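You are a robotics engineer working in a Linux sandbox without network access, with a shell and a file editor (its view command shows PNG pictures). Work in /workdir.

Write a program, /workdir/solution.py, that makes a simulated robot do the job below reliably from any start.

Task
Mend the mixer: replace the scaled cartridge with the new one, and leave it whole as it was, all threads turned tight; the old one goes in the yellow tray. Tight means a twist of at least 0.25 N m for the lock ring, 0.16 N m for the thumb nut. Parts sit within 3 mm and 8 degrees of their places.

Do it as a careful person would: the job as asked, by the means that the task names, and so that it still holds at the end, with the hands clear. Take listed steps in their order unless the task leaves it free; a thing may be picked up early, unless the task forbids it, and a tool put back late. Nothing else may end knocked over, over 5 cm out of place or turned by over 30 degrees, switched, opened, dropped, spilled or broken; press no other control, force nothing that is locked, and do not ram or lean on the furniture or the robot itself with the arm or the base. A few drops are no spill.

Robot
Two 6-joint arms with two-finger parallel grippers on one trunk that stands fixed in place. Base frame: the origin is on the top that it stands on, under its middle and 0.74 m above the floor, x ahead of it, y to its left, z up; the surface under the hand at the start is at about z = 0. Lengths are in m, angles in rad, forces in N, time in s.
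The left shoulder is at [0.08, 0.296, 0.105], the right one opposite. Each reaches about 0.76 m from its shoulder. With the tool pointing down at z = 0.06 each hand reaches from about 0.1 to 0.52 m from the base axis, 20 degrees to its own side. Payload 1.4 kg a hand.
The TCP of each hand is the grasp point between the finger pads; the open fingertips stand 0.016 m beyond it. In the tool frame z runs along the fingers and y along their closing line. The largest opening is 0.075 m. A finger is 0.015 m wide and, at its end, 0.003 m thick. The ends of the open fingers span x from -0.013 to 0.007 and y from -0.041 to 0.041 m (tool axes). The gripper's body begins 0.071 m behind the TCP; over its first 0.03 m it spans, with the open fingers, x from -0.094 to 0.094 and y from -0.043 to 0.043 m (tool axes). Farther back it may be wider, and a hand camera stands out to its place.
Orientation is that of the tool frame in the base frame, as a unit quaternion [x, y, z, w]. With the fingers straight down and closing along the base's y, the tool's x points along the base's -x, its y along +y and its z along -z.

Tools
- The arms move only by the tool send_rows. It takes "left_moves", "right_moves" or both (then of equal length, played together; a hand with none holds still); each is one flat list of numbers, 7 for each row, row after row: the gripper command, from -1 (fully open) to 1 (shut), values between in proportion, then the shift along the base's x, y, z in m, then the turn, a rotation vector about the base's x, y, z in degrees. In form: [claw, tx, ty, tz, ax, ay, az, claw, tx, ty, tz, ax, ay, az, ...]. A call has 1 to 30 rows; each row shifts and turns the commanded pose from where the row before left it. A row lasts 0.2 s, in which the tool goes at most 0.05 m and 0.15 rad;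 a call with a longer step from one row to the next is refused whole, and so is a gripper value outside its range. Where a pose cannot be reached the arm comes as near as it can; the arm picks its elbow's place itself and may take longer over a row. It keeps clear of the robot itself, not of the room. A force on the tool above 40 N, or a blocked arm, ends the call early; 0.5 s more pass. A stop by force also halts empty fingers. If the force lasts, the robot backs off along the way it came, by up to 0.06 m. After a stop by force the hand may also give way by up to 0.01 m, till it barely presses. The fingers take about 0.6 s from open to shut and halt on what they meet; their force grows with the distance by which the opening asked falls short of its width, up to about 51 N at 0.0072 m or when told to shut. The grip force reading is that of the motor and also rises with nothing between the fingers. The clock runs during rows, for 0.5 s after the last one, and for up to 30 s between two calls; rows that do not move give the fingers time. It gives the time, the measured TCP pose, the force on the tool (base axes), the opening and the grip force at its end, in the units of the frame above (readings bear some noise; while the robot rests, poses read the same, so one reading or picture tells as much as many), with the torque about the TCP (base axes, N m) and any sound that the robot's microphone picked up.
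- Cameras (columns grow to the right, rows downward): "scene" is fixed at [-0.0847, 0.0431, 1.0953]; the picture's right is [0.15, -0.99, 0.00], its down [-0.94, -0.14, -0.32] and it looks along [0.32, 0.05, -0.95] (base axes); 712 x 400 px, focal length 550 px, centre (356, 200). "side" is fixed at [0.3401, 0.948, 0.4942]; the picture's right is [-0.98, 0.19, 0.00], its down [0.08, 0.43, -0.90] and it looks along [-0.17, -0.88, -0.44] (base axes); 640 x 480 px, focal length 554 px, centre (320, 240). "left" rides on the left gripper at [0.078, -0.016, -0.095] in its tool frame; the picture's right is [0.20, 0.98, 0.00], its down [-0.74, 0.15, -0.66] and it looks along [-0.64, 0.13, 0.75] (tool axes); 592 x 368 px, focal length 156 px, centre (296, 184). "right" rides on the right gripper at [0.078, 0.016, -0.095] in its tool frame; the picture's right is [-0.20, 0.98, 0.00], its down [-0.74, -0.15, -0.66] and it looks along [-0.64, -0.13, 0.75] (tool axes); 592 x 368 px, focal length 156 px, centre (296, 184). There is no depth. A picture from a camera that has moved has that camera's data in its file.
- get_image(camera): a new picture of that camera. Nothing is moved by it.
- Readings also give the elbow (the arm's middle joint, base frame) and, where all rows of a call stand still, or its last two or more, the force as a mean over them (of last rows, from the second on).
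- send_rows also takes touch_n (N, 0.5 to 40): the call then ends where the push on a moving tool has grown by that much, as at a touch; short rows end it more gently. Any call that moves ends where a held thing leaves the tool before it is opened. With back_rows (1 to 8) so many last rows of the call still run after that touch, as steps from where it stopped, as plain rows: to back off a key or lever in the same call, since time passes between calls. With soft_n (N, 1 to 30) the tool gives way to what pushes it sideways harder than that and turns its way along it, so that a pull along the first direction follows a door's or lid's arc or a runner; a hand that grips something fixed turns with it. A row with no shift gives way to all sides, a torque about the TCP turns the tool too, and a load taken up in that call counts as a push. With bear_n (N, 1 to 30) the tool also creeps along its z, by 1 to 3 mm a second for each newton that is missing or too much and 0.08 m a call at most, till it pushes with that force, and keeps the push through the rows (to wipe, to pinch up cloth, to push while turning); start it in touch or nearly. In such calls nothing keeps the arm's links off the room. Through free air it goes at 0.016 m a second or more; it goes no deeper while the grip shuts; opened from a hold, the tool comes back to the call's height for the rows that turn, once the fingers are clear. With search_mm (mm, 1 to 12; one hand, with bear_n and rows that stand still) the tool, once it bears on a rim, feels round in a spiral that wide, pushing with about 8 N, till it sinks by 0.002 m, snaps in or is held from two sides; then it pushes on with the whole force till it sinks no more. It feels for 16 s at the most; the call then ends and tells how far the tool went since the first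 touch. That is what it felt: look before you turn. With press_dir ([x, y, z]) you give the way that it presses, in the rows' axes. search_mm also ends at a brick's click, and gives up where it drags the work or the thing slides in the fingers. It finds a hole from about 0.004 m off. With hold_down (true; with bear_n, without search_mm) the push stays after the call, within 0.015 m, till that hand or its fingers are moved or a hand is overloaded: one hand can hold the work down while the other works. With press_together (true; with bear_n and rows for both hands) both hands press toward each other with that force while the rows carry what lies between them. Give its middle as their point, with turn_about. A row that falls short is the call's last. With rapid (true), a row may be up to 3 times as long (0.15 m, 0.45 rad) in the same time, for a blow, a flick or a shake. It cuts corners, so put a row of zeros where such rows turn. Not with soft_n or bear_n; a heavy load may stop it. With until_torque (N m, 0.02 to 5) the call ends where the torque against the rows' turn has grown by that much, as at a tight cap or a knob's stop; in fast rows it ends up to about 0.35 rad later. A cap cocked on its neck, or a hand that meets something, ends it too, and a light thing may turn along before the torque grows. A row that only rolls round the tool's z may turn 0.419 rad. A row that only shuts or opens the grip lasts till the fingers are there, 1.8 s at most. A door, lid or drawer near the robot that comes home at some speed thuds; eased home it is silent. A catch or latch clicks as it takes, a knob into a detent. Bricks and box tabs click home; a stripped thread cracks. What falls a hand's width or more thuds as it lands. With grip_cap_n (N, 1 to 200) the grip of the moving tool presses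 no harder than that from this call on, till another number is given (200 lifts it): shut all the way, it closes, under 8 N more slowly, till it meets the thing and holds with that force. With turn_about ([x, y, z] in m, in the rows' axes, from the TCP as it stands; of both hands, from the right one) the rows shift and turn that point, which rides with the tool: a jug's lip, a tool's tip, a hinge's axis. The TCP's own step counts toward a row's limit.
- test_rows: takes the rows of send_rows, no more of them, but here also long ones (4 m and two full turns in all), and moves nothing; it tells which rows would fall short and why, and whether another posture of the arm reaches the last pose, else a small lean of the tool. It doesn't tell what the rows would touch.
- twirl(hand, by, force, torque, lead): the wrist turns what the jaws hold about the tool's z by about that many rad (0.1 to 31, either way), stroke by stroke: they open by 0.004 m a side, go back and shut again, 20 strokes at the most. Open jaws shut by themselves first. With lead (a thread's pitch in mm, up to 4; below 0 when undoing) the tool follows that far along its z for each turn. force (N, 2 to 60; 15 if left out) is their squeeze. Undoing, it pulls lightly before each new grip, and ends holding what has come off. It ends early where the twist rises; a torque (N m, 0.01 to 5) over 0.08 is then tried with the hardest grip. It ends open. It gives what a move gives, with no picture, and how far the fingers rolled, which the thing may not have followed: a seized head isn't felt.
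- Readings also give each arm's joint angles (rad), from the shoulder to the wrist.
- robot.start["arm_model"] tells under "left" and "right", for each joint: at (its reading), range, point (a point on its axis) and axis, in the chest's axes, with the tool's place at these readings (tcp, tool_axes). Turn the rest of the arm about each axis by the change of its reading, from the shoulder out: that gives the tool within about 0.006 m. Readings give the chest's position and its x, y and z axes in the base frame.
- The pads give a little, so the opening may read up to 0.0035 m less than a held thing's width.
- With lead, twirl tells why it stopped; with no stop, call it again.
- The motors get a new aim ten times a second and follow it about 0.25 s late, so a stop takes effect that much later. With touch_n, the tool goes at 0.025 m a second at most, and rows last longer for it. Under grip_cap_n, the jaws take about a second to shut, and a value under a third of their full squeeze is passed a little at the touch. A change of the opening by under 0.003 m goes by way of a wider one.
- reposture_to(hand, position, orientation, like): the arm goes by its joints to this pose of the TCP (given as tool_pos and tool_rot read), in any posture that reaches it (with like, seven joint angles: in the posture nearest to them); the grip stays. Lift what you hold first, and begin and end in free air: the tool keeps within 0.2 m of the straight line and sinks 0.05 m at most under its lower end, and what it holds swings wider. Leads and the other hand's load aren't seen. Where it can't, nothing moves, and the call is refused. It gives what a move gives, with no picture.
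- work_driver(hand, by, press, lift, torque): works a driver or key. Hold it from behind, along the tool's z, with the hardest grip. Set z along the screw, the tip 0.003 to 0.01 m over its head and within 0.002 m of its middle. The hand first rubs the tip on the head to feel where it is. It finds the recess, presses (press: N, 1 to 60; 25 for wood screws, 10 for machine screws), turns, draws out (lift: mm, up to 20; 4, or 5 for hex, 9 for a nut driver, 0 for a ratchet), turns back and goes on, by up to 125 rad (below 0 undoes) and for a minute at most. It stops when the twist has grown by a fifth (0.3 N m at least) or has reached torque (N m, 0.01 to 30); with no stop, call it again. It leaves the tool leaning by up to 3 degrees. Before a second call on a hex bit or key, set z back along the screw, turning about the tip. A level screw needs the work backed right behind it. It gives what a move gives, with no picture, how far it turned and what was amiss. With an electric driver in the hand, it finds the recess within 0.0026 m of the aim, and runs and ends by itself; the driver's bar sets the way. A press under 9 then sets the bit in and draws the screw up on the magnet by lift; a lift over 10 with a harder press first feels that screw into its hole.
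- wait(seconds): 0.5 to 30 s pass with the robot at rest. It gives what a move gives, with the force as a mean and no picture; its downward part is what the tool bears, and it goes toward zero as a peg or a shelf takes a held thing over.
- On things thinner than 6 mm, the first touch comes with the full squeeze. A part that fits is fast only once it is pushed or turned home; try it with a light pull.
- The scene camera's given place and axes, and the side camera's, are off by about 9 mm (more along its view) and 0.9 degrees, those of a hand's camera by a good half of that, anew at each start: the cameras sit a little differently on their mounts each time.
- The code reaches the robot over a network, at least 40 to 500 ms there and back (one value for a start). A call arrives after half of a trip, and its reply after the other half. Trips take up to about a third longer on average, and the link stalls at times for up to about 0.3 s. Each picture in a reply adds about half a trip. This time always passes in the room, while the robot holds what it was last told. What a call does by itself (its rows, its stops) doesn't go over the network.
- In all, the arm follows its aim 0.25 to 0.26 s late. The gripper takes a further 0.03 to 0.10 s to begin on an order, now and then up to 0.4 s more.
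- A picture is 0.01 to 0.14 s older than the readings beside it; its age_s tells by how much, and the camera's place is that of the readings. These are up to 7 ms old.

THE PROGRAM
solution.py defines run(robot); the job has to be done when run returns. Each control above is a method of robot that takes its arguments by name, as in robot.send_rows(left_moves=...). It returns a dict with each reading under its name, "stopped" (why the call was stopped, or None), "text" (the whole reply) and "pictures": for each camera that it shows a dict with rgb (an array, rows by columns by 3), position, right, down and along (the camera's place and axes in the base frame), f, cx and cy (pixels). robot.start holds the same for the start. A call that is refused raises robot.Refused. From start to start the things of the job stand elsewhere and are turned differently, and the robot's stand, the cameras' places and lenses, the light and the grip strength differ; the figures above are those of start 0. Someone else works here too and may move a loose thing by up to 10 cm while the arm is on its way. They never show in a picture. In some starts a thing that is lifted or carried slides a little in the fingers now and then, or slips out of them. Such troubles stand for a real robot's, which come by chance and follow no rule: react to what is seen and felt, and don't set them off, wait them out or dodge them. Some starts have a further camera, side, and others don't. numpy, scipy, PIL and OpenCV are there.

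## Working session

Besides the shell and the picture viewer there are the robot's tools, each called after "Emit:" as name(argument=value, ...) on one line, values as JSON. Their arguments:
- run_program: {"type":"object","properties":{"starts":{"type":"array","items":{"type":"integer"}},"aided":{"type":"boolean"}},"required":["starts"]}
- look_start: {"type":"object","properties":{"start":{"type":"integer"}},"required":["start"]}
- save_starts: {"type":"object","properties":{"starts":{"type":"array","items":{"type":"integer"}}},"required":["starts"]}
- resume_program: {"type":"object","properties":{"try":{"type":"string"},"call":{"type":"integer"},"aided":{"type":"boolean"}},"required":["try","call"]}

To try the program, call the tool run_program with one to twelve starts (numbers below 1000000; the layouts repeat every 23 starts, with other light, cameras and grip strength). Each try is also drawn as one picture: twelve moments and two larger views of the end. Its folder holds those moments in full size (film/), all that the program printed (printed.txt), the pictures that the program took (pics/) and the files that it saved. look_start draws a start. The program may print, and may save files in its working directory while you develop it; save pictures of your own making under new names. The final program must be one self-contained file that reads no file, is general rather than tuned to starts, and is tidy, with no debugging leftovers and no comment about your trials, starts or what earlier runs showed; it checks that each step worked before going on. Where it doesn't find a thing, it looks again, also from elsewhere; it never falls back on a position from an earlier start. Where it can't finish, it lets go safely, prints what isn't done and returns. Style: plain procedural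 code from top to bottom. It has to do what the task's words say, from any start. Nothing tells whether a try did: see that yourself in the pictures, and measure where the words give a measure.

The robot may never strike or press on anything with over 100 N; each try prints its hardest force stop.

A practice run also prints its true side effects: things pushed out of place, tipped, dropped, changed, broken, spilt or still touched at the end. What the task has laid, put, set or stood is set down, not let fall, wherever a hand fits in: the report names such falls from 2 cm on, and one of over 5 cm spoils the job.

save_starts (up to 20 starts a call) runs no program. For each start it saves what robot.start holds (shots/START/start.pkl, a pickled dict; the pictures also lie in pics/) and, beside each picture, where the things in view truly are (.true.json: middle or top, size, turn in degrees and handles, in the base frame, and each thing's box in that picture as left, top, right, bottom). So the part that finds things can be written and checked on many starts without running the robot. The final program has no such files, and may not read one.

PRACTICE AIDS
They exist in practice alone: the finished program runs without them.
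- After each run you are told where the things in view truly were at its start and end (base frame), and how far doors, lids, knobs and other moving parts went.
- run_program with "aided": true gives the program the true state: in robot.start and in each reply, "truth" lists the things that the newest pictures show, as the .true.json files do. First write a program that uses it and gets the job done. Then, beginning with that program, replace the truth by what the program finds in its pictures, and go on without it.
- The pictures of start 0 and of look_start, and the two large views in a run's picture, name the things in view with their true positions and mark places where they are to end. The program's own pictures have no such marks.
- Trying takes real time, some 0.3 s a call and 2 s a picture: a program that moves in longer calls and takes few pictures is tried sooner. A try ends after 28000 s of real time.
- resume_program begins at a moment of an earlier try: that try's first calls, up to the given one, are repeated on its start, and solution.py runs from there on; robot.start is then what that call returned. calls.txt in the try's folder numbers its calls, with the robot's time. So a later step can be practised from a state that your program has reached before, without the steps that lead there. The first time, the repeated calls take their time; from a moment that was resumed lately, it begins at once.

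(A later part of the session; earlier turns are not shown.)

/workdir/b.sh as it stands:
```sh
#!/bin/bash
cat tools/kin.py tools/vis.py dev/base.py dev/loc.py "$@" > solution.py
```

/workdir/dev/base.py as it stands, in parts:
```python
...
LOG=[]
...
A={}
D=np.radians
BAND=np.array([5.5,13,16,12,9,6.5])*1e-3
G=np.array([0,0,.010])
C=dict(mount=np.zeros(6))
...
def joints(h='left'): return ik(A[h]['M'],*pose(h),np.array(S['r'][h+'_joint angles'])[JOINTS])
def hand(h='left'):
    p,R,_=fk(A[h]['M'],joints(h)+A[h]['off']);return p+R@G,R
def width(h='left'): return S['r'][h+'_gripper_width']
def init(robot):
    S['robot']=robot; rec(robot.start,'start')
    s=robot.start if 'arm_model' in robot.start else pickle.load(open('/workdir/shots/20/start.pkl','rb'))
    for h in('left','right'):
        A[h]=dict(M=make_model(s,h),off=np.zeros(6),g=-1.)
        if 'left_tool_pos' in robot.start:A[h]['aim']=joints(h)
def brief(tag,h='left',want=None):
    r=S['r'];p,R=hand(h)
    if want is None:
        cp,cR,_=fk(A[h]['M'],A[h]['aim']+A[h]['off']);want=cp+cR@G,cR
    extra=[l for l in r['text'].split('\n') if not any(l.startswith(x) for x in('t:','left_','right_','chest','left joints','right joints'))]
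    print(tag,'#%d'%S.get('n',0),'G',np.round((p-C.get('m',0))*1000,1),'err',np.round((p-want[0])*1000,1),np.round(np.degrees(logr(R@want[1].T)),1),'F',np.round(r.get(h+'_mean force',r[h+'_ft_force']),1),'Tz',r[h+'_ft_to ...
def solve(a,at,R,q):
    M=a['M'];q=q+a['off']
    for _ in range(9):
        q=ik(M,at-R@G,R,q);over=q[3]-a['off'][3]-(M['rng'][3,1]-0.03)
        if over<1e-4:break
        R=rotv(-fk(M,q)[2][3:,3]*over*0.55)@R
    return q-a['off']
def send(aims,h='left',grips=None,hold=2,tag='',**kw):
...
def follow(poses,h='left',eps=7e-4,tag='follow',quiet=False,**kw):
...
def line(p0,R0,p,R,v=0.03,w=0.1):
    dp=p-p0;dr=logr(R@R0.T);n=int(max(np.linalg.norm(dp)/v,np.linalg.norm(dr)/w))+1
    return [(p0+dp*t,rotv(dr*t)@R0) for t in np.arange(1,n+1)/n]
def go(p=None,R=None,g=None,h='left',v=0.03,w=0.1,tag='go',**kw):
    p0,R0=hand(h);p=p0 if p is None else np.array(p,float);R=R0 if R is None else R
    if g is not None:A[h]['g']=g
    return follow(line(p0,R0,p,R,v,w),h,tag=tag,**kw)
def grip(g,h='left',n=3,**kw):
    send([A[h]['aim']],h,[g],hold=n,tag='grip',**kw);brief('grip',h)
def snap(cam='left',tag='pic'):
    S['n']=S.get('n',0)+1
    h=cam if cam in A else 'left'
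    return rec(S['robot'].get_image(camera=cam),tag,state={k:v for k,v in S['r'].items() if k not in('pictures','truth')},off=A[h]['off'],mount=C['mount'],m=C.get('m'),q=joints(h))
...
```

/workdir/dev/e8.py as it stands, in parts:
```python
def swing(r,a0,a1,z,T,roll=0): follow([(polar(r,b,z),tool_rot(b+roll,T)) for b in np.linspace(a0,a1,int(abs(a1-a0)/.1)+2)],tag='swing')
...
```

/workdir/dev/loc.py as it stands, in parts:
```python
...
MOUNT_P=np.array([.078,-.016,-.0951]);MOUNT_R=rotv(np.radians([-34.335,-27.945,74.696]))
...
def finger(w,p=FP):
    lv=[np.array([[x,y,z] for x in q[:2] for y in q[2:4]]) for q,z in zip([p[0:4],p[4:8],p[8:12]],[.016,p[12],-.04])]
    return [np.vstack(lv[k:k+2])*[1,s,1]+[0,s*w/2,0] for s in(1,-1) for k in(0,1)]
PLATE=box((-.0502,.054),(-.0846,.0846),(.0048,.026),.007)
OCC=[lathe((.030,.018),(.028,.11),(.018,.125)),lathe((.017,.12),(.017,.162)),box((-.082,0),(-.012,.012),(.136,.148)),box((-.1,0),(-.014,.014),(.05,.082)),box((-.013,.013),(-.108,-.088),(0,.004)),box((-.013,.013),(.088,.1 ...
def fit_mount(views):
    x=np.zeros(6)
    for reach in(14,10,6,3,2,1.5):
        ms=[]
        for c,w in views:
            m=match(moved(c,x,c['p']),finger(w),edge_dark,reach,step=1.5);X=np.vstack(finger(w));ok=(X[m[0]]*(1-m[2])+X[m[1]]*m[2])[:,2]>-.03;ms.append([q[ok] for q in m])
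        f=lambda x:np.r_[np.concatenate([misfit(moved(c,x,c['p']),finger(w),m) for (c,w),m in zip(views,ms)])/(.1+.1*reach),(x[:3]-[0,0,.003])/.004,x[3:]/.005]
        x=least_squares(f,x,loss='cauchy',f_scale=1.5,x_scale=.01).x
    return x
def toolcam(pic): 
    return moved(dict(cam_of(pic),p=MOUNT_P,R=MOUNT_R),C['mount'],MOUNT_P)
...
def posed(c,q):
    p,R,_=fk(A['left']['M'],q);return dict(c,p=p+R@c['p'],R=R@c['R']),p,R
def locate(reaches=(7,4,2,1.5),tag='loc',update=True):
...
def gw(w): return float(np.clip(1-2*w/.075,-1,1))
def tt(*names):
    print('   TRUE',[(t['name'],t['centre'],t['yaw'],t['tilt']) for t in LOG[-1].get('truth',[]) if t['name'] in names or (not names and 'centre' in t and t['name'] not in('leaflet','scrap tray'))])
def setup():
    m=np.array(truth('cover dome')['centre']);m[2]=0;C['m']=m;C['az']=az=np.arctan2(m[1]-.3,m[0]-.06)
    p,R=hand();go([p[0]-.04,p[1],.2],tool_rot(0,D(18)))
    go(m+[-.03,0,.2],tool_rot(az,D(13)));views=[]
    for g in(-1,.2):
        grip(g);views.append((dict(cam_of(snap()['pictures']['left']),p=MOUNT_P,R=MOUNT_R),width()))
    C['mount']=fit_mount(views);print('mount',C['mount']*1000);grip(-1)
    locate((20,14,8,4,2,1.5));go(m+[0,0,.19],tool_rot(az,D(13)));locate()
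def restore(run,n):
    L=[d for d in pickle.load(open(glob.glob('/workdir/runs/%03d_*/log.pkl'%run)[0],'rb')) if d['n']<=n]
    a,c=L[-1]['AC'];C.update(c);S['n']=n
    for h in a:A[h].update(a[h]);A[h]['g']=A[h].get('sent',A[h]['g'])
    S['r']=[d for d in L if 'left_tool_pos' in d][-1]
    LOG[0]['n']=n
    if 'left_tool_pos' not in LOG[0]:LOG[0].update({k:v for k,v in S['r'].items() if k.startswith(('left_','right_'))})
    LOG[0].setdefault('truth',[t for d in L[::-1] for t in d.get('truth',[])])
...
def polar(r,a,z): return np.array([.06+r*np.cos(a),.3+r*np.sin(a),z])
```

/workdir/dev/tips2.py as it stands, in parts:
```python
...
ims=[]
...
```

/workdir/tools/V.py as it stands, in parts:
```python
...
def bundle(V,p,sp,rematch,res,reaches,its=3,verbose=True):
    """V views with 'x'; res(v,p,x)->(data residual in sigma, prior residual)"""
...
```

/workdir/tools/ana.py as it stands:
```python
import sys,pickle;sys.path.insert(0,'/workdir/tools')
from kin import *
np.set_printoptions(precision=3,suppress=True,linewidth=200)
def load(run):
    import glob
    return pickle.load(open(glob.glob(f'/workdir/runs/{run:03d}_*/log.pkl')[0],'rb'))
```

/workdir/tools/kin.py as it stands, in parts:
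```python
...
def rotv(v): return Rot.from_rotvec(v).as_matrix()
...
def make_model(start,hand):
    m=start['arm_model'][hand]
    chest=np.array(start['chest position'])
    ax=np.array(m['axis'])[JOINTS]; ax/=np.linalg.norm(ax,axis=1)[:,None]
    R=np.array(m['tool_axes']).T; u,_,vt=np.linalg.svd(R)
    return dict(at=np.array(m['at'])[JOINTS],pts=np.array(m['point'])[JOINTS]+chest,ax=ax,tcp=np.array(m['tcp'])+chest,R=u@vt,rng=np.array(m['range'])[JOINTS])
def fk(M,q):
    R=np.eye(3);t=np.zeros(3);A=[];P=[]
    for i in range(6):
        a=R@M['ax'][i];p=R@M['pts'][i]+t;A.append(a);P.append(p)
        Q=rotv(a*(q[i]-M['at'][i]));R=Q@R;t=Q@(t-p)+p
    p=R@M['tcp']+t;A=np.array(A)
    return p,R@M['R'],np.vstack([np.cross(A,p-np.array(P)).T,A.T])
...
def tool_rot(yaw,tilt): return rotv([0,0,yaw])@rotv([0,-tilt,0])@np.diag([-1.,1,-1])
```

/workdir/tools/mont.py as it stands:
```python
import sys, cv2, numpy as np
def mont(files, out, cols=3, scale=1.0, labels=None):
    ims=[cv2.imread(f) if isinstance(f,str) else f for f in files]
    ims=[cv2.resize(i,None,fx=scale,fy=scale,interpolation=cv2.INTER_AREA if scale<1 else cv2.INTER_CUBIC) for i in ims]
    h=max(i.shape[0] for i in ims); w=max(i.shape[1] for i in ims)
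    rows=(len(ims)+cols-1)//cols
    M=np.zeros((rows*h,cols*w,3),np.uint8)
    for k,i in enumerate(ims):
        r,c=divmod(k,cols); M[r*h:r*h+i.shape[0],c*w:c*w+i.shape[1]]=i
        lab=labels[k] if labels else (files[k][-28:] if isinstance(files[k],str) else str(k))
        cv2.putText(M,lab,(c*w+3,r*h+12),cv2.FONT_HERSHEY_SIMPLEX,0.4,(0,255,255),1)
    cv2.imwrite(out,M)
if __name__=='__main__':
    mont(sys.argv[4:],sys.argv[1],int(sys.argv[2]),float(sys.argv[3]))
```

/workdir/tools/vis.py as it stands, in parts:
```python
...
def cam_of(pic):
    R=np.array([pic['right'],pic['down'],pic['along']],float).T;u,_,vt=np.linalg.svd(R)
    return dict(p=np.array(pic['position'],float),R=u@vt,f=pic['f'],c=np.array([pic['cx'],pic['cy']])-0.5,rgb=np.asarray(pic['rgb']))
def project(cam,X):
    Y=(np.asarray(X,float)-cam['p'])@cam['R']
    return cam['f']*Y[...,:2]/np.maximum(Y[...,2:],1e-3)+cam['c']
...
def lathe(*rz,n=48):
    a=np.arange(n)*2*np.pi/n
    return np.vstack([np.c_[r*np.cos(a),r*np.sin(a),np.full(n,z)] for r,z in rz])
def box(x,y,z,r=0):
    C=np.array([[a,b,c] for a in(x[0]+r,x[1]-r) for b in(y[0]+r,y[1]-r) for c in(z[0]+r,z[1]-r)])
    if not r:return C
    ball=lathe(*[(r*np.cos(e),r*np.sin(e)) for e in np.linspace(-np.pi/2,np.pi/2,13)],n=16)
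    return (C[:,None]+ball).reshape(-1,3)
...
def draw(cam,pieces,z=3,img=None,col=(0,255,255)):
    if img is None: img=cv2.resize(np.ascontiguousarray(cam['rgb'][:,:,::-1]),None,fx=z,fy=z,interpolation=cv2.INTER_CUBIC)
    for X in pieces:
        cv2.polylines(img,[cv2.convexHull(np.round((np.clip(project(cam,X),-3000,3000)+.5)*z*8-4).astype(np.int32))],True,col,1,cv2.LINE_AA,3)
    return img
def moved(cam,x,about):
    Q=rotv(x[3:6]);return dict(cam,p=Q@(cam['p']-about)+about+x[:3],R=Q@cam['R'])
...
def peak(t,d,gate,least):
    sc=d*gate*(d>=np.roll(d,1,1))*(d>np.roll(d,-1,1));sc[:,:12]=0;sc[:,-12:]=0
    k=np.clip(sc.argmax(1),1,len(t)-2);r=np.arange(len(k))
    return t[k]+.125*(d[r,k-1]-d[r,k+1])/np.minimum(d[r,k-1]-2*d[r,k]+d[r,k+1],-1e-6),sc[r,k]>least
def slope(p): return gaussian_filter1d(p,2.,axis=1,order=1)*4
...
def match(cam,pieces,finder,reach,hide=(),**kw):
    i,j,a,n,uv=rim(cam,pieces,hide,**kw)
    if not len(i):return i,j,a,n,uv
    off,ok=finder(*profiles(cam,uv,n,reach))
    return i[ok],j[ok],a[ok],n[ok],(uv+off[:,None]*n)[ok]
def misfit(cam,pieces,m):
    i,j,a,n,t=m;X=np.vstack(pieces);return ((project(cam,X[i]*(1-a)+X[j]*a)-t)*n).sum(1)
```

```bash
cd /workdir && sed -i 's/^PLATE=.*/PLATE=box((-.050,.0543),(-.0845,.0845),(.006,.0283),.0073)/' dev/loc.py && cat > dev/e7.py <<'E'
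def lower(to,R,step=.002,tag='low'):
    p=hand()[0];z=p[2]
    while z>to[2]:
        z-=step;a=A['left'];q=solve(a,np.r_[to[:2],z],R,joints());send([q+BAND*[0,1,1,-1,0,0]],tag=tag,hold=1)
    brief(tag+' %.1f'%(z*1000))
def main(robot):
    restore(12,157);m=C['m'];az=C['az'];T=D(14)
    for dy,dx,top,yaw in((.062,.02,.028,-50),(.13,.035,0,-60)):
        R=tool_rot(D(yaw),0);p=m+[dx,dy,0]
        go(p+[0,0,top+.05],R);locate();locate();go(p+[0,0,top+.02],R,v=.01);locate()
        lower(p+[0,0,top-.002],R,.003);locate();snap('side');go(p+[0,0,top+.05],R)
    go(m+[0,.1,.17],tool_rot(az,T));go(m+[0,0,.19],tool_rot(az,T));locate();R=tool_rot(az,D(8))
    go(m+[0,0,.175],R,v=.01);locate();lower(m+[0,0,.152],R,.003);locate();snap('side');go(m+[0,0,.19],tool_rot(az,T))
E
./b.sh dev/e7.py
```

```text
(no output)
```

Emit:
resume_program(try="runs/012_start20", call=157, aided=true)

```text
start 20: the program ran to its end; ended at 360 s after 55 calls; force stops 0; side effects: none; picture: runs/014_start20/film.png
truly, at the start (base frame, m): new cartridge middle [0.191, -0.061, 0.043], turned -66.0 degrees; mixer handle middle [0.308, 0.15, 0.136], turned -90.0 degrees; cover dome middle [0.34, 0.15, 0.109], turned -90.0 degrees; thumb nut middle [0.34, 0.15, 0.154], turned -90.0 degrees; yellow tray top [0.356, -0.067, 0.004], turned -129.0 degrees; leaflet middle [0.569, 0.373, 0.133], turned -86.0 degrees; scrap tray middle [0.356, -0.067, 0.013], turned -129.0 degrees
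truly, at the end (base frame, m): new cartridge middle [0.191, -0.061, 0.043], turned -66.0 degrees; mixer handle middle [0.308, 0.15, 0.134], turned -90.0 degrees; cover dome middle [0.34, 0.15, 0.109], turned -90.0 degrees; thumb nut middle [0.029, 0.557, 0.008], turned 38.0 degrees; scaled cartridge middle [0.338, 0.15, 0.113], turned -90.0 degrees; yellow tray top [0.356, -0.067, 0.004], turned -129.0 degrees; scrap tray middle [0.356, -0.067, 0.013], turned -129.0 degrees; leaflet middle [0.569, 0.373, 0.133], turned -86.0 degrees
go #158 G [17.8 59.8 79.6] err [-2.2 -2.2  1.6] [-0.3  0.  -0.3] F [0.6 0.6 2.7] Tz 0.08 w 0.0 31.9  
locate #159 [ 19.7 -14.4  -3.2  -5.7   5.5 -93. ] 95 G [15.8 61.3 80.1] d [-1.9  1.6  0.5]
locate #160 [ 19.5 -14.3  -2.6  -6.    5.5 -92.9] 96 G [15.8 61.4 79.9] d [-0.1  0.1 -0.2]
go #161 G [18.1 62.3 66.8] err [-1.9  0.3 18.8] [-0.3 -0.7 -0.4] F [ 3.6 -0.2 14.6] Tz 0.02 w 0.0 31.9  
locate #162 [ 19.8 -23.9  -2.3  -4.8   6.2 -91.6] 99 G [18.1 62.3 69.6] d [-0.1  0.   2.8]
low 24.6 #177 G [19.5 59.4 65.1] err [ 2.7 -3.7 47.9] [-2.7 -3.4 -0.4] F [-0.1  4.5 27. ] Tz 0.0 w 0.0 31.3  
locate #178 [ 19.6 -31.8  -4.6  -5.6   7.6 -91.6] 108 G [20.7 59.3 67.9] d [ 1.2 -0.1  2.9]
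go #180 G [16.2 60.8 77.8] err [-3.8 -1.2 -0.2] [-0.2 -0.  -0.2] F [-5.8  3.6 -1.6] Tz -0.04 w 0.0 32.0  
go #181 G [ 31.  129.4  49.1] err [-4.  -0.6 -0.9] [ 0.2  0.4 -0.1] F [ 2.4 -0.9  2.4] Tz 0.04 w 0.0 32.3  
locate #182 [ 25.3 -32.8   6.8  -6.1   6.7 -96. ] 87 G [ 27.6 128.2  46.9] d [-3.3 -1.2 -2.2]
locate #183 [ 25.  -33.4   7.8  -7.    6.4 -96.5] 87 G [ 27.6 128.3  46.8] d [-0.   0.1 -0.1]
go #184 G [ 31.7 126.7  20.2] err [-3.3 -3.3  0.2] [-0.2  0.3 -0.6] F [ 0.8 -0.7  3. ] Tz -0.04 w 0.0 31.9  
locate #185 [ 24.1 -36.6  11.4  -7.1  10.3 -97.7] 93 G [ 31.  127.8  20.5] d [-0.7  1.2  0.3]
low -3.5 #193 G [ 32.  127.7  13. ] err [ 1.2 -3.  23.8] [-0.1 -1.1 -0.6] F [ 4.2 -1.6 14.5] Tz -0.04 w 0.0 31.7  
locate #194 [ 24.1 -39.3  11.6  -5.7  10.2 -97.1] 94 G [ 31.8 127.7  13.8] d [-0.2 -0.   0.8]
go #196 G [ 32.  127.4  50.3] err [-3.  -2.6  0.3] [-0.1  0.  -0.6] F [-0.8 -0.8 -3.1] Tz 0.02 w 0.0 31.7  
go #197 G [ -1.8  98.1 170.7] err [-1.8 -1.9  0.7] [-0.1  0.1 -0.6] F [-0.6  1.4 -3.8] Tz -0.02 w 0.0 31.5  
go #198 G [ -4.4  -2.6 191.3] err [-4.4 -2.6  1.3] [-0.2  0.2 -0.7] F [-5.4  3.  -5.5] Tz -0.1 w 0.0 31.4  
locate #199 [ 21.7 -31.1  10.5 -21.6  12.5 -93.7] 112 G [  0.4  -4.1 189.4] d [ 4.8 -1.5 -1.9]
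go #200 G [ -3.3  -1.1 175.6] err [-3.3 -1.1  0.6] [-0.2 -0.2 -0.3] F [-6.4  3.6 -5.6] Tz 0.07 w 0.0 31.7  
locate #201 [ 22.2 -29.8  10.3 -22.3  10.2 -94.9] 107 G [ -3.3  -1.7 175.3] d [ 0.  -0.6 -0.3]
low 151.3 #209 G [ -4.3  -3.9 157.9] err [-4.4 -3.8 14.4] [-1.3 -0.7 -0.5] F [ 5.  -3.3 10.7] Tz 0.01 w 0.0 31.9  
locate #210 [ 22.  -30.5   8.9 -20.2  10.5 -95.1] 108 G [ -4.4  -3.7 158.5] d [-0.2  0.3  0.6]
go #212 G [ -1.1  -1.2 192.7] err [-1.1 -1.2  2.7] [-0.  -0.5 -0.5] F [-0.6  0.4 -3.7] Tz -0.02 w 0.0 31.9
```

```bash
cd /workdir && ls runs/014_start20/pics | grep png | tr '\n' ' '; python3 - <<'E'
import sys;sys.path.insert(0,'/workdir/tools')
from V import *
L=load(14);ims=[]
for d in L:
    if d['n'] in(179,195,211): 
        im=np.ascontiguousarray(d['pictures']['side']['rgb'][:,:,::-1]);ims.append(im)
    if d['n'] in(178,194,210): 
        im=np.ascontiguousarray(d['pictures']['left']['rgb'][:,:,::-1]);ims.append(im)
z=lambda im,x,y,s:cv2.resize(cv2.getRectSubPix(im,(2*s,2*s),(x,y)),(480,480),interpolation=cv2.INTER_CUBIC)
mont([z(ims[0],296,160,130),z(ims[2],296,150,60),z(ims[4],296,150,50),z(ims[1],320,300,100),z(ims[3],300,370,50),z(ims[5],340,255,40)],'v/a.png',3,1)
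E
```

```text
192_left.png 194_left.png 195_left.png 197_left.png 214_left.png 215_side.png 219_left.png 220_left.png 222_left.png 231_left.png 232_side.png 237_left.png 239_left.png 248_left.png 249_side.png 
```

View /workdir/v/a.png

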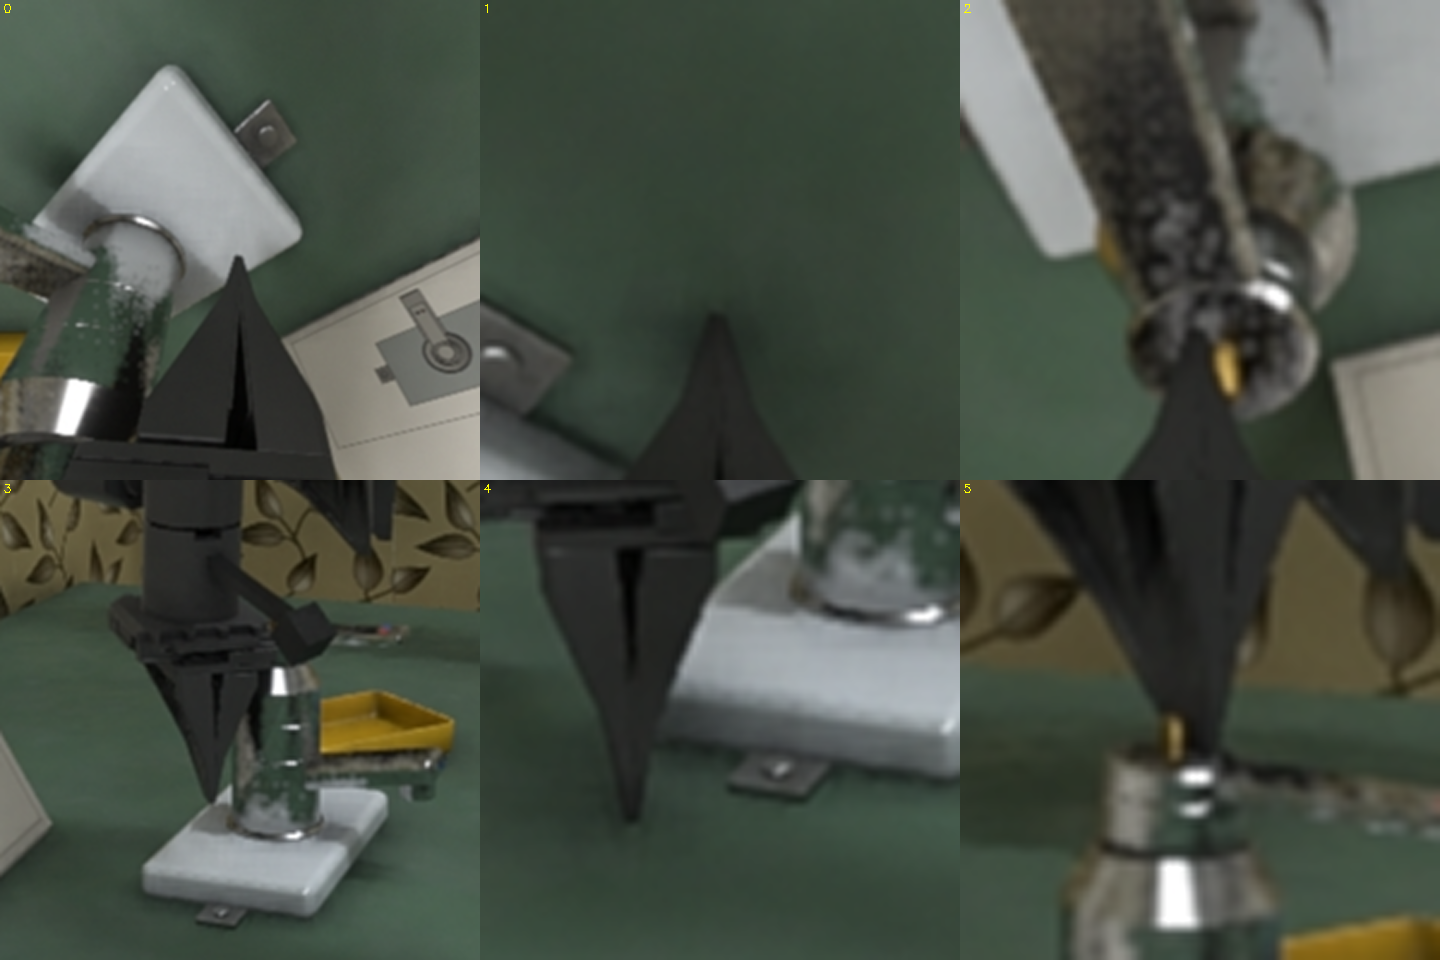

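```bash
cd /workdir && cat > dev/an.py <<'E'
import sys;sys.path.insert(0,'/workdir/tools')
from V import *
S={};exec(open('dev/loc.py').read().split('def toolcam')[0])
L=load(14);M=make_model(load(11)[0],'left');m=np.array([.34,.15,0]);ims=[]
for d in L:
    if d['n'] in(179,195,211):
        c=cam_of(d['pictures']['side']);p,R,_=fk(M,d['q']+d['off']);x=np.zeros(6)
        FS=[F@R.T+p for F in finger(0)]
        for reach in(14,8,4,2,1.5):
            mm=match(moved(c,x,c['p']),[PLATE+m],edge_white,reach,[o+m for o in OCC]+FS)
            x=least_squares(lambda x:np.r_[misfit(moved(c,x,c['p']),[PLATE+m],mm)/(.1+.1*reach),x[:3]/.007,x[3:]/.01],x,loss='cauchy',x_scale=.01).x
        c=moved(c,x,c['p']);print(x,len(mm[0]))
        z=8;im=draw(c,FS+[PLATE+m,lathe((.016,.126),(.016,.146))+m,lathe((.0025,.146),(.0025,.156))+m],z);u=project(c,p)*z
        ims.append(cv2.getRectSubPix(im,(500,600),(u[0],u[1])))
mont(ims,'v/a.png',3,1)
E
python3 dev/an.py
```

```text
[ 0.007 -0.006  0.001 -0.    -0.004  0.001] 73
[ 0.008 -0.004  0.002 -0.001  0.001  0.001] 55
[ 0.007 -0.007  0.001  0.    -0.005  0.001] 78
```

View /workdir/v/a.png

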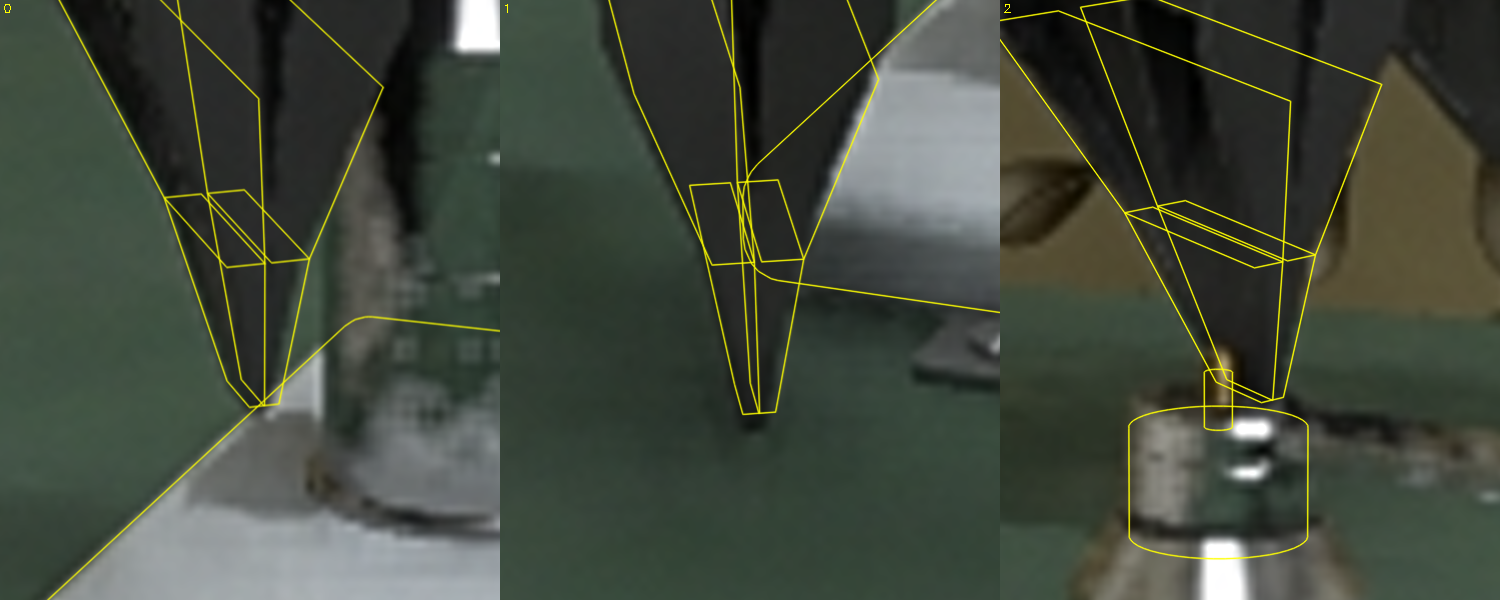

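```bash
cd /workdir && cat > dev/an.py <<'E'
import sys;sys.path.insert(0,'/workdir/tools')
from V import *
S={};exec(open('dev/loc.py').read().split('def toolcam')[0])
M=make_model(load(11)[0],'left');m=np.array([.34,.15,0]);ims=[]
def wcam(d,PL):
    c=moved(dict(cam_of(d['pictures']['left']),p=MOUNT_P,R=MOUNT_R),d['mount'],MOUNT_P);p,R,_=fk(M,d['q']+d['off']);c=dict(c,p=p+R@c['p'],R=R@c['R']);x=np.zeros(6)
    FS=[F@R.T+p for F in finger(d['state']['left_gripper_width'])]
    for reach in(8,4,2,1.5):
        mm=match(moved(c,x,c['p']),[PL+m],edge_white,reach,[o+m for o in OCC]+FS)
        o=least_squares(lambda x:np.r_[misfit(moved(c,x,c['p']),[PL+m],mm)/(.1+.1*reach),x[:3]/.02,x[3:]/.05],x,loss='cauchy',x_scale=.01);x=o.x
    print(d['n'],x*1000,len(mm[0]),np.sqrt(np.diag(np.linalg.inv(o.jac.T@o.jac)))*1000)
    return moved(c,x,c['p'])
cp=np.array([.191,-.061,0])
for run,ns in((11,(14,22)),(12,(152,154,157)),(14,(159,199,201))):
  for d in load(run):
    if d.get('n') in ns and d.get('pictures'):
        c=wcam(d,PLATE);z=8
        im=draw(c,[PLATE+m,lathe((.016,.126),(.016,.146))+m,lathe((.0025,.146),(.0025,.156))+m,lathe((.017,0),(.017,.03))+cp,lathe((.0025,.07),(.0025,.086))+cp,box((-.065,.065),(-.05,.05),(0,.025))@rotv([0,0,np.radians(-129)]).T+[.356,-.067,0]],z)
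        u=project(c,m+[0,0,.146])*z;ims.append(cv2.getRectSubPix(im,(480,480),(u[0],u[1])))
        if run==11:
            u=project(c,cp+[0,0,.04])*z;ims.append(cv2.getRectSubPix(im,(480,480),(u[0],u[1])))
mont(ims[:9],'v/a.png',3,1)
E
python3 dev/an.py
```

```text
14 [-1.139 -1.833  2.316  7.615 -5.693  1.097] 92 [ 8.331  1.256  2.787  5.518 37.84   1.324]
22 [-0.077 -1.522  2.57   5.996 -0.794  1.55 ] 82 [ 9.221  1.101  2.773  4.839 42.698  1.382]
152 [-2.047 -0.689  0.997  2.1   -8.603  0.595] 113 [1.062 1.144 0.597 3.837 4.189 1.099]
154 [-0.859 -0.673  1.508  2.09  -4.511  0.99 ] 110 [0.797 0.922 0.507 3.375 3.575 1.18 ]
157 [-0.109  1.098  2.202 -5.193 -0.847 -0.565] 72 [ 8.935  2.572  5.497 10.527 39.767  2.718]
159 [ -2.406  -0.717  -1.033   3.386 -14.379   1.539] 96 [ 2.016  0.828  1.062  4.72  12.248  1.477]
199 [ 1.728 -1.287  0.992  4.448  7.207  1.04 ] 113 [0.915 1.016 0.504 3.534 3.748 1.065]
201 [ 1.802 -1.02   0.967  3.572  7.552  0.843] 108 [1.012 1.083 0.544 3.825 4.202 1.149]
```

View /workdir/v/a.png

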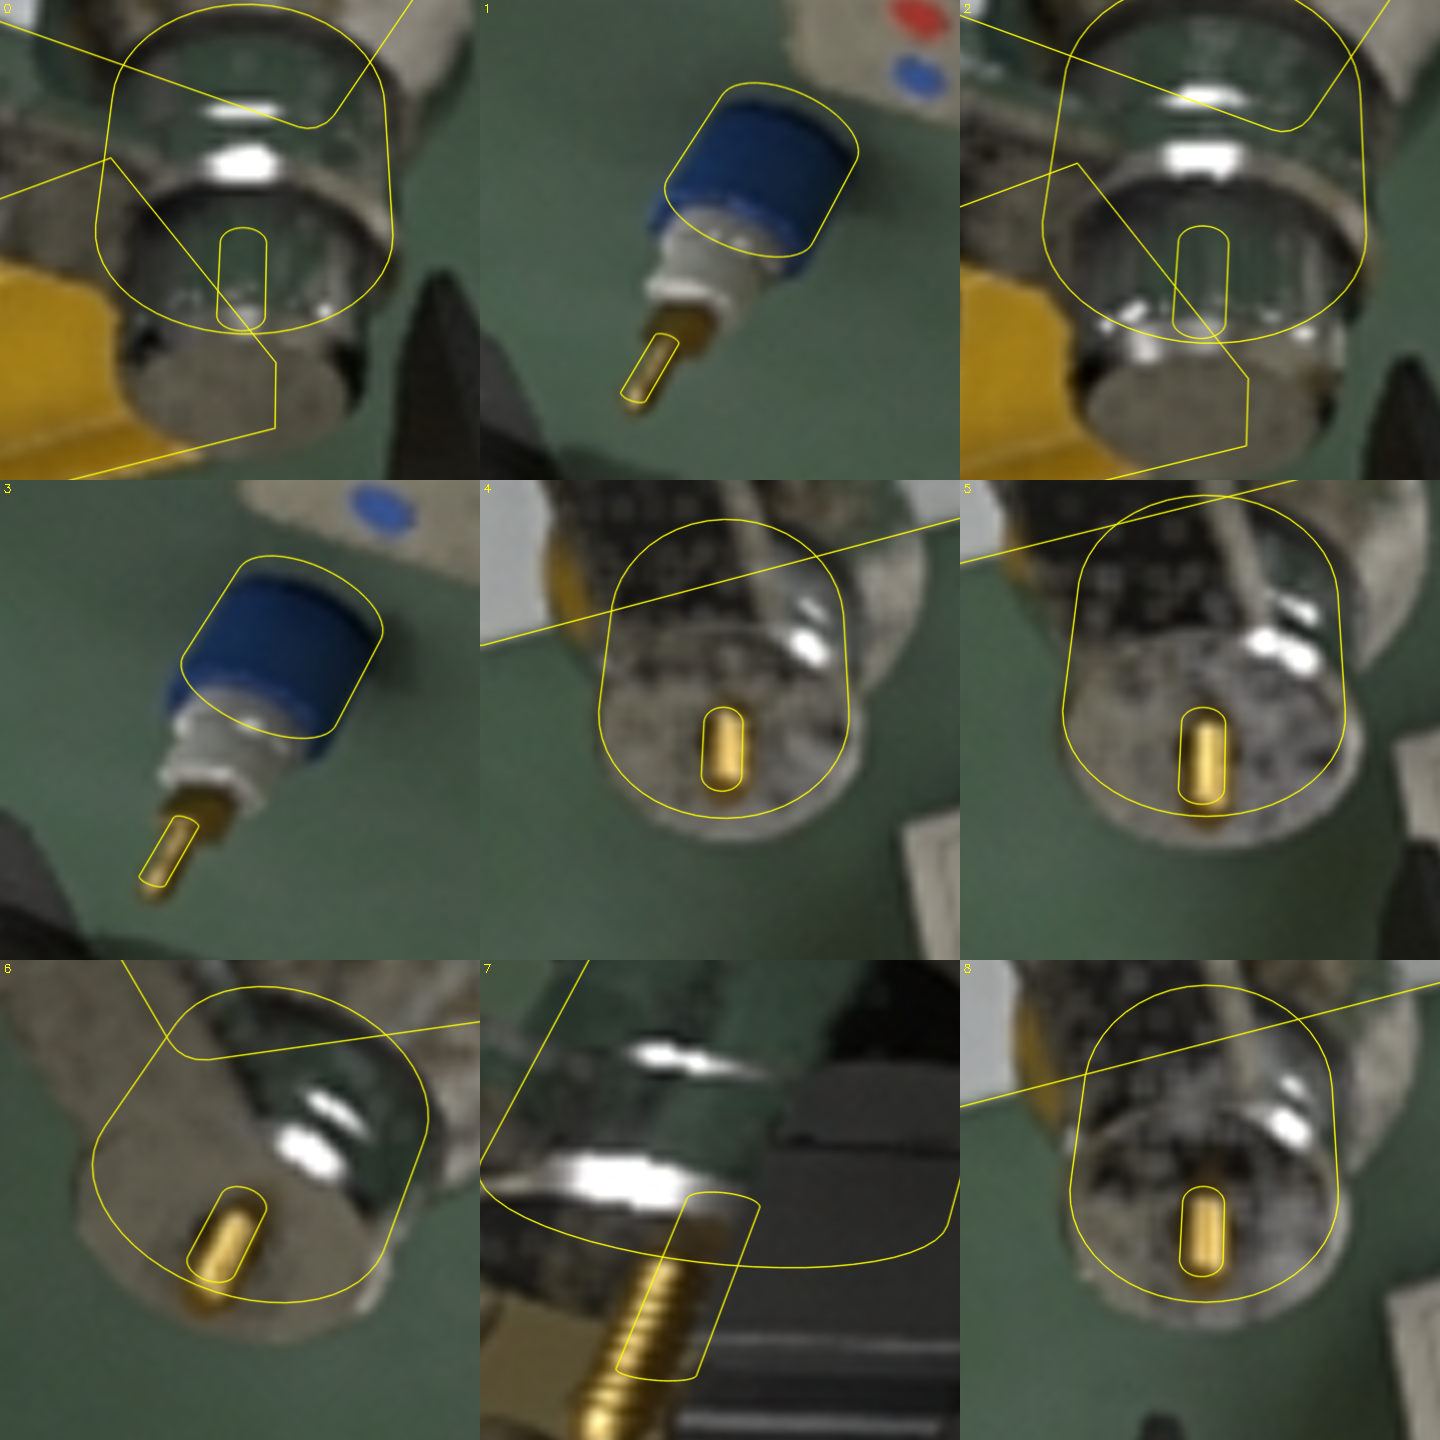

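```bash
cd /workdir && cat > dev/plate5.py <<'E'
import sys;sys.path.insert(0,'/workdir/tools')
from V import *
S={};exec(open('dev/loc.py').read().split('def toolcam')[0])
M=make_model(load(11)[0],'left');m=np.array([.34,.15,0]);cp=np.array([.191,-.061,0])+rotv([0,0,np.radians(-66)])@[0,.0015,0]
def edge_blue(t,p):
    s=(p[...,2]-p[...,1]);return peak(t,-slope(s),np.roll(s,8,1)>8,2)
def edge_brass(t,p):
    s=(p[...,0]-p[...,2]);return peak(t,-slope(s),np.roll(s,6,1)>25,4)
def parts(P):
    return [box((P[0],P[1]),(-P[2],P[2]),(P[3],P[4]),P[5])+m],[lathe((P[6],0),(P[6],P[7]))+cp+[P[9],P[10],0]],[lathe((P[8],.146),(P[8],.156))+m]
V=[]
for run in(11,12,14):
  for d in load(run):
    if d['tag']=='loc' and not(run==11 and d['n']>48) and d['n'] not in(159,160,162,178):
        c=moved(dict(cam_of(d['pictures']['left']),p=MOUNT_P,R=MOUNT_R),d['mount'],MOUNT_P);p,R,_=fk(M,d['q']+d['off']);c=dict(c,p=p+R@c['p'],R=R@c['R'])
        V.append(dict(c=c,x=np.array([0,0,-.002-.002*(run==14),0,0,0]),FS=[F@R.T+p for F in finger(d['state']['left_gripper_width'])],stud=run>11 and d['n'] not in(182,183,185,194,210),n=d['n']))
def rematch(v,P,reach):
    c=moved(v['c'],v['x'],v['c']['p']);a,b,s=parts(P);occ=[o+m for o in OCC]+v['FS']
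    v['e']=[match(c,a,edge_white,reach,occ),match(c,b,edge_blue,reach,occ+[lathe((.016,.035),(.003,.086))+cp],step=1),[q[:99*v['stud']] for q in match(c,s,edge_brass,min(reach,3),v['FS'],step=1)]]
def res(v,P,x,reach):
    c=moved(v['c'],x,v['c']['p'])
    return np.concatenate([misfit(c,X,e)/(.1*reach+w) for X,e,w in zip(parts(P),v['e'],(.05,.2,.2))]),np.r_[x[:3]/.005,x[3:]/.015]
P=bundle(V,np.array([-.050,.0543,.0845,.002,.0243,.0073,.017,.032,.003,0,0]),np.array([.001]*3+[.005,.005,.001,.001,.003,.001,.0005,.0005]),rematch,res,(6,3,2,1.5,1.5),its=2)
for v in V:print(v['n'],v['x']*1000,[len(e[0]) for e in v['e']])
E
python3 dev/plate5.py
```

```text
6 [-49.43  55.63  84.9    1.7   23.46   7.56  17.17  31.99   2.16  -0.02  -0.8 ] 3012 mad 0.18
3 [-49.3   56.14  85.19   1.4   23.18   7.6   17.26  33.77   2.12  -0.02  -1.37] 3012 mad 0.29
2 [-49.35  56.15  85.24   1.38  23.21   7.57  17.29  35.25   2.1   -0.12  -1.58] 3001 mad 0.39
1.5 [-49.43  56.08  85.26   1.31  23.15   7.56  17.28  35.45   2.11  -0.21  -1.62] 2989 mad 0.48
1.5 [-49.45  56.07  85.27   1.25  23.08   7.57  17.29  35.35   2.11  -0.25  -1.62] 2983 mad 0.48
sd [0.2  0.31 0.24 0.53 0.47 0.08 0.03 0.37 0.03 0.34 0.28]
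8 [-2.285 -1.235 -2.414  4.855 -9.939  1.39 ] [108, 75, 0]
10 [-1.212 -1.517 -1.687  6.083 -6.529  1.348] [109, 47, 0]
12 [ -2.836  -3.195  -0.539  14.576 -13.97    4.107] [80, 40, 0]
14 [ -3.358  -1.747  -1.422  10.651 -18.458   2.076] [93, 26, 0]
17 [ 0.341 -0.346 -0.733  0.533  0.009  0.074] [69, 0, 0]
22 [ -3.362  -1.78   -1.36   10.058 -18.636   3.433] [84, 28, 0]
25 [ 0.303  0.112 -0.742 -0.915 -0.335 -0.969] [51, 0, 0]
30 [ -1.633  -1.108  -1.072   7.795 -11.067   1.602] [96, 25, 0]
33 [ 0.305  0.609 -0.873 -3.485 -0.422 -0.602] [58, 0, 0]
38 [ -3.115  -0.77   -1.734   6.451 -18.131   1.154] [99, 23, 0]
41 [ 0.642  0.377 -0.623 -2.518  1.244 -0.29 ] [58, 0, 0]
48 [ 0.253  0.022 -0.941 -1.298 -0.651  0.27 ] [65, 0, 0]
123 [-0.236 -3.039 -0.958 11.25  -2.301  1.23 ] [112, 24, 26]
152 [-0.602 -3.171 -1.1   11.459 -3.77   1.957] [111, 32, 25]
154 [ 0.03  -2.679 -1.156 11.024 -1.514  1.267] [111, 42, 30]
157 [-1.393 -0.186 -1.819  3.022 -8.212  0.478] [73, 105, 31]
182 [ -1.085   1.331  -6.81  -10.284  -8.583   3.781] [94, 4, 0]
183 [ -0.803   1.478  -6.905 -11.35   -7.114   3.196] [93, 3, 0]
185 [-0.373  0.833 -6.031 -6.697 -5.294  3.143] [102, 0, 0]
194 [-0.085  0.85  -5.859 -6.319 -3.554  2.902] [99, 0, 0]
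199 [ 2.624 -2.846 -1.544 10.867  9.875  1.734] [113, 34, 27]
201 [ 2.747 -3.583 -1.583 13.545 10.341  2.358] [107, 104, 20]
210 [ 1.111 -1.507 -2.697  6.541  3.69   1.279] [106, 121, 0]
```

```bash
cd /workdir
python3 - <<'E'
s=open('/workdir/dev/base.py').read()
s=s.replace("G=np.array([0,0,.010])","G=np.array([0,0,.014]);FOOT=np.array([.06,.3,0])\nX0=np.r_[0,.008,.008,-.04,0,0,0,-.022,-.003,0,-.002,np.zeros(6)];SD=np.r_[.012,.012,.012,.03,.02,.06,.008,.01,.008,.008,.004,.003,.001,.001,.002,.002,.002]")
s=s.replace("""def hand(h='left'):
    p,R,_=fk(A[h]['M'],joints(h)+A[h]['off']);return p+R@G,R""","""def kin(M,q,x):
    p,R,_=fk(M,q+x[:6]+x[11:17]);Q=rotv([x[6],x[7],0]);return Q@(p-FOOT)+FOOT+x[8:11],Q@R
def hand(h='left',q=None):
    p,R=kin(A[h]['M'],joints(h) if q is None else q,A[h]['off']);return p+R@G,R""")
s=s.replace("off=np.zeros(6),g=-1.)","off=X0*(h=='left'),P=np.diag(SD**2),g=-1.)")
s=s.replace("""    if want is None:
        cp,cR,_=fk(A[h]['M'],A[h]['aim']+A[h]['off']);want=cp+cR@G,cR
""","""    if want is None:want=hand(h,A[h]['aim'])
""")
s=s.replace("""    M=a['M'];q=q+a['off']
""","""    M=a['M'];x=a['off'];off=x[:6]+x[11:17];q=q+off;Q=rotv([-x[6],-x[7],0]);at=Q@(at-FOOT-x[8:11])+FOOT;R=Q@R
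""").replace("over=q[3]-a['off'][3]-","over=q[3]-off[3]-").replace("return q-a['off']","return q-off")
open('/workdir/dev/base.py','w').write(s)
s=open('/workdir/dev/loc.py').read()
import re
s=re.sub(r"PLATE=.*","PLATE=box((-.0498,.0552),(-.085,.085),(.002,.024),.0074)",s,1)
s=s.replace("[.016,p[12],-.04])]","[.013,p[12]-.003,-.043])]").replace("(x[:3]-[0,0,.003])/.004","x[:3]/.004").replace(">-.03;",">-.033;")
i=s.index('OFFSD=');j=s.index('def gw(')
s=s[:i]+'''def posed(c,q,x):
    p,R=kin(A['left']['M'],q,x);return dict(c,p=p+R@c['p'],R=R@c['R']),p,R
def locate(reaches=(6,3,2,1.5),tag='loc',hide=()):
    a=A['left'];c=toolcam(snap(tag=tag)['pictures']['left']);q=joints();m0=C['m'];g0=hand()[0]
    x=x0=np.r_[a['off'][:11],np.zeros(6)];P=np.diag(SD**2);P[:11,:11]=a['P'][:11,:11];W=np.linalg.inv(np.linalg.cholesky(P))
    for reach in reaches:
        cam,p,R=posed(c,q,x);occ=[o+m0 for o in OCC]+[F@R.T+p for F in finger(width())+list(hide)]
        m=match(cam,[PLATE+m0],edge_white,reach,occ)
        f=lambda x:np.r_[soft(misfit(posed(c,q,x)[0],[PLATE+m0],m)/(.2+.1*reach)),W@(x-x0)]
        o=least_squares(f,x,x_scale=.01,ftol=1e-4);x=o.x
    a['off']=LOG[-1]['off']=x;a['P']=np.linalg.inv(o.jac.T@o.jac)
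    print('locate #%d'%S['n'],np.round(x[:11]*1000).astype(int),np.round(x[11:]*1000).astype(int),len(m[0]),'G',np.round((hand()[0]-m0)*1000,1),'d',np.round((hand()[0]-g0)*1000,1))
def soft(r): return np.sign(r)*1.5*np.sqrt(np.log1p((r/1.5)**2))
'''+s[j:]
s=s.replace("locate((20,14,8,4,2,1.5));go(m+[0,0,.19],tool_rot(az,D(13)));locate()","""locate((20,14,8,4,2,1.5))
    for da,roll,r in((-.5,.6,.3),(0,0,.33),(.6,-.7,.26),(0,.9,.25),(0,-.6,.3)):
        go(polar(r,az+da,.2),tool_rot(az+da+roll,D(18)));locate((10,6,3,2,1.5))
    go(m+[0,0,.19],tool_rot(az,D(14)));locate()""")
s+='''def swing(to,T=D(16),roll=0,z=.2,r=.28):
    p,R=hand();a0=np.arctan2(p[1]-.3,p[0]-.06);P=[(p,R)]+[(polar(r,b,z),tool_rot(b+roll,T)) for b in np.linspace(a0,to,int(abs(to-a0)/.12)+2)]
    follow(line(*P[0],*P[1])+P[2:],tag='swing')
def lower(to,R,most=.02,tag='low'):
    go(to+[0,0,.008],R,v=.015);z=to[2]-.002
    while z>to[2]-most:
        a=A['left'];send([solve(a,np.r_[to[:2],z+t],R,joints())+BAND*[0,1,1,-1,0,0] for t in(.003,0)],tag=tag);brief(tag+' %.1f'%(z*1000))
        if hand()[0][2]>z+.0045:break
        z-=.004
    send([joints()+BAND*[0,.5,.5,-.5,0,0]],tag='relax');brief('relax')
def park(a,r,z,T,roll=0,w=.06,name=None):
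    swing(a,roll=roll);p=polar(r,a,z);R=tool_rot(a+roll,T);go(p+[0,0,.05],R);snap();tt(name);lower(p,R);tt(name)
    grip(gw(w));snap();tt(name);go(p+[0,0,.04],R);snap();go(p+[0,0,.1],R);snap();tt(name)
def views():
    m=C['m'];az=C['az']
    for z,roll,T in((.19,0,14),(.16,0,5),(.17,-1.2,12),(.17,1.2,12)):
        go(m+[0,0,z+.01*(z==.16 and C.get('top',0)>.15)],tool_rot(az+roll,D(T)),g=-1);locate()
    snap('side');go(m+[0,0,.19],tool_rot(az,D(14)));tt()
'''
open('/workdir/dev/loc.py','w').write(s)
E
cat > dev/e9.py <<'E'
def main(robot):
    restore(14,212);a=A['left'];a['off']=X0.copy();a['P']=np.diag(SD**2);setup();m=C['m'];az=C['az'];T=D(12);C['top']=.156
    R=tool_rot(0,T);g=m+[0,0,.130];N='mixer handle'
    go(g+[0,0,.04],R,g=gw(.055));locate();go(g,R,v=.008);locate();grip(1,grip_cap_n=200);locate();tt(N)
    for z in(.01,.02,.03,.045):go(g+[0,0,z],R,v=.005);tt(N)
    locate();snap('side');tt()
    park(D(80),.32,.004,T,roll=0,name=N);swing(az);views()
    N='cover dome';T=D(8);R=tool_rot(az,T);g=m+[0,0,.098]
    go(g+[0,0,.07],R,g=-1);locate();go(g,R,v=.008);locate();grip(1,grip_cap_n=25);locate();tt(N)
    for z in(.01,.02):go(g+[0,0,z],R,v=.005);tt(N)
E
./b.sh dev/e9.py
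```

```text
<stdin>:19: DeprecationWarning: 'count' is passed as positional argument
```

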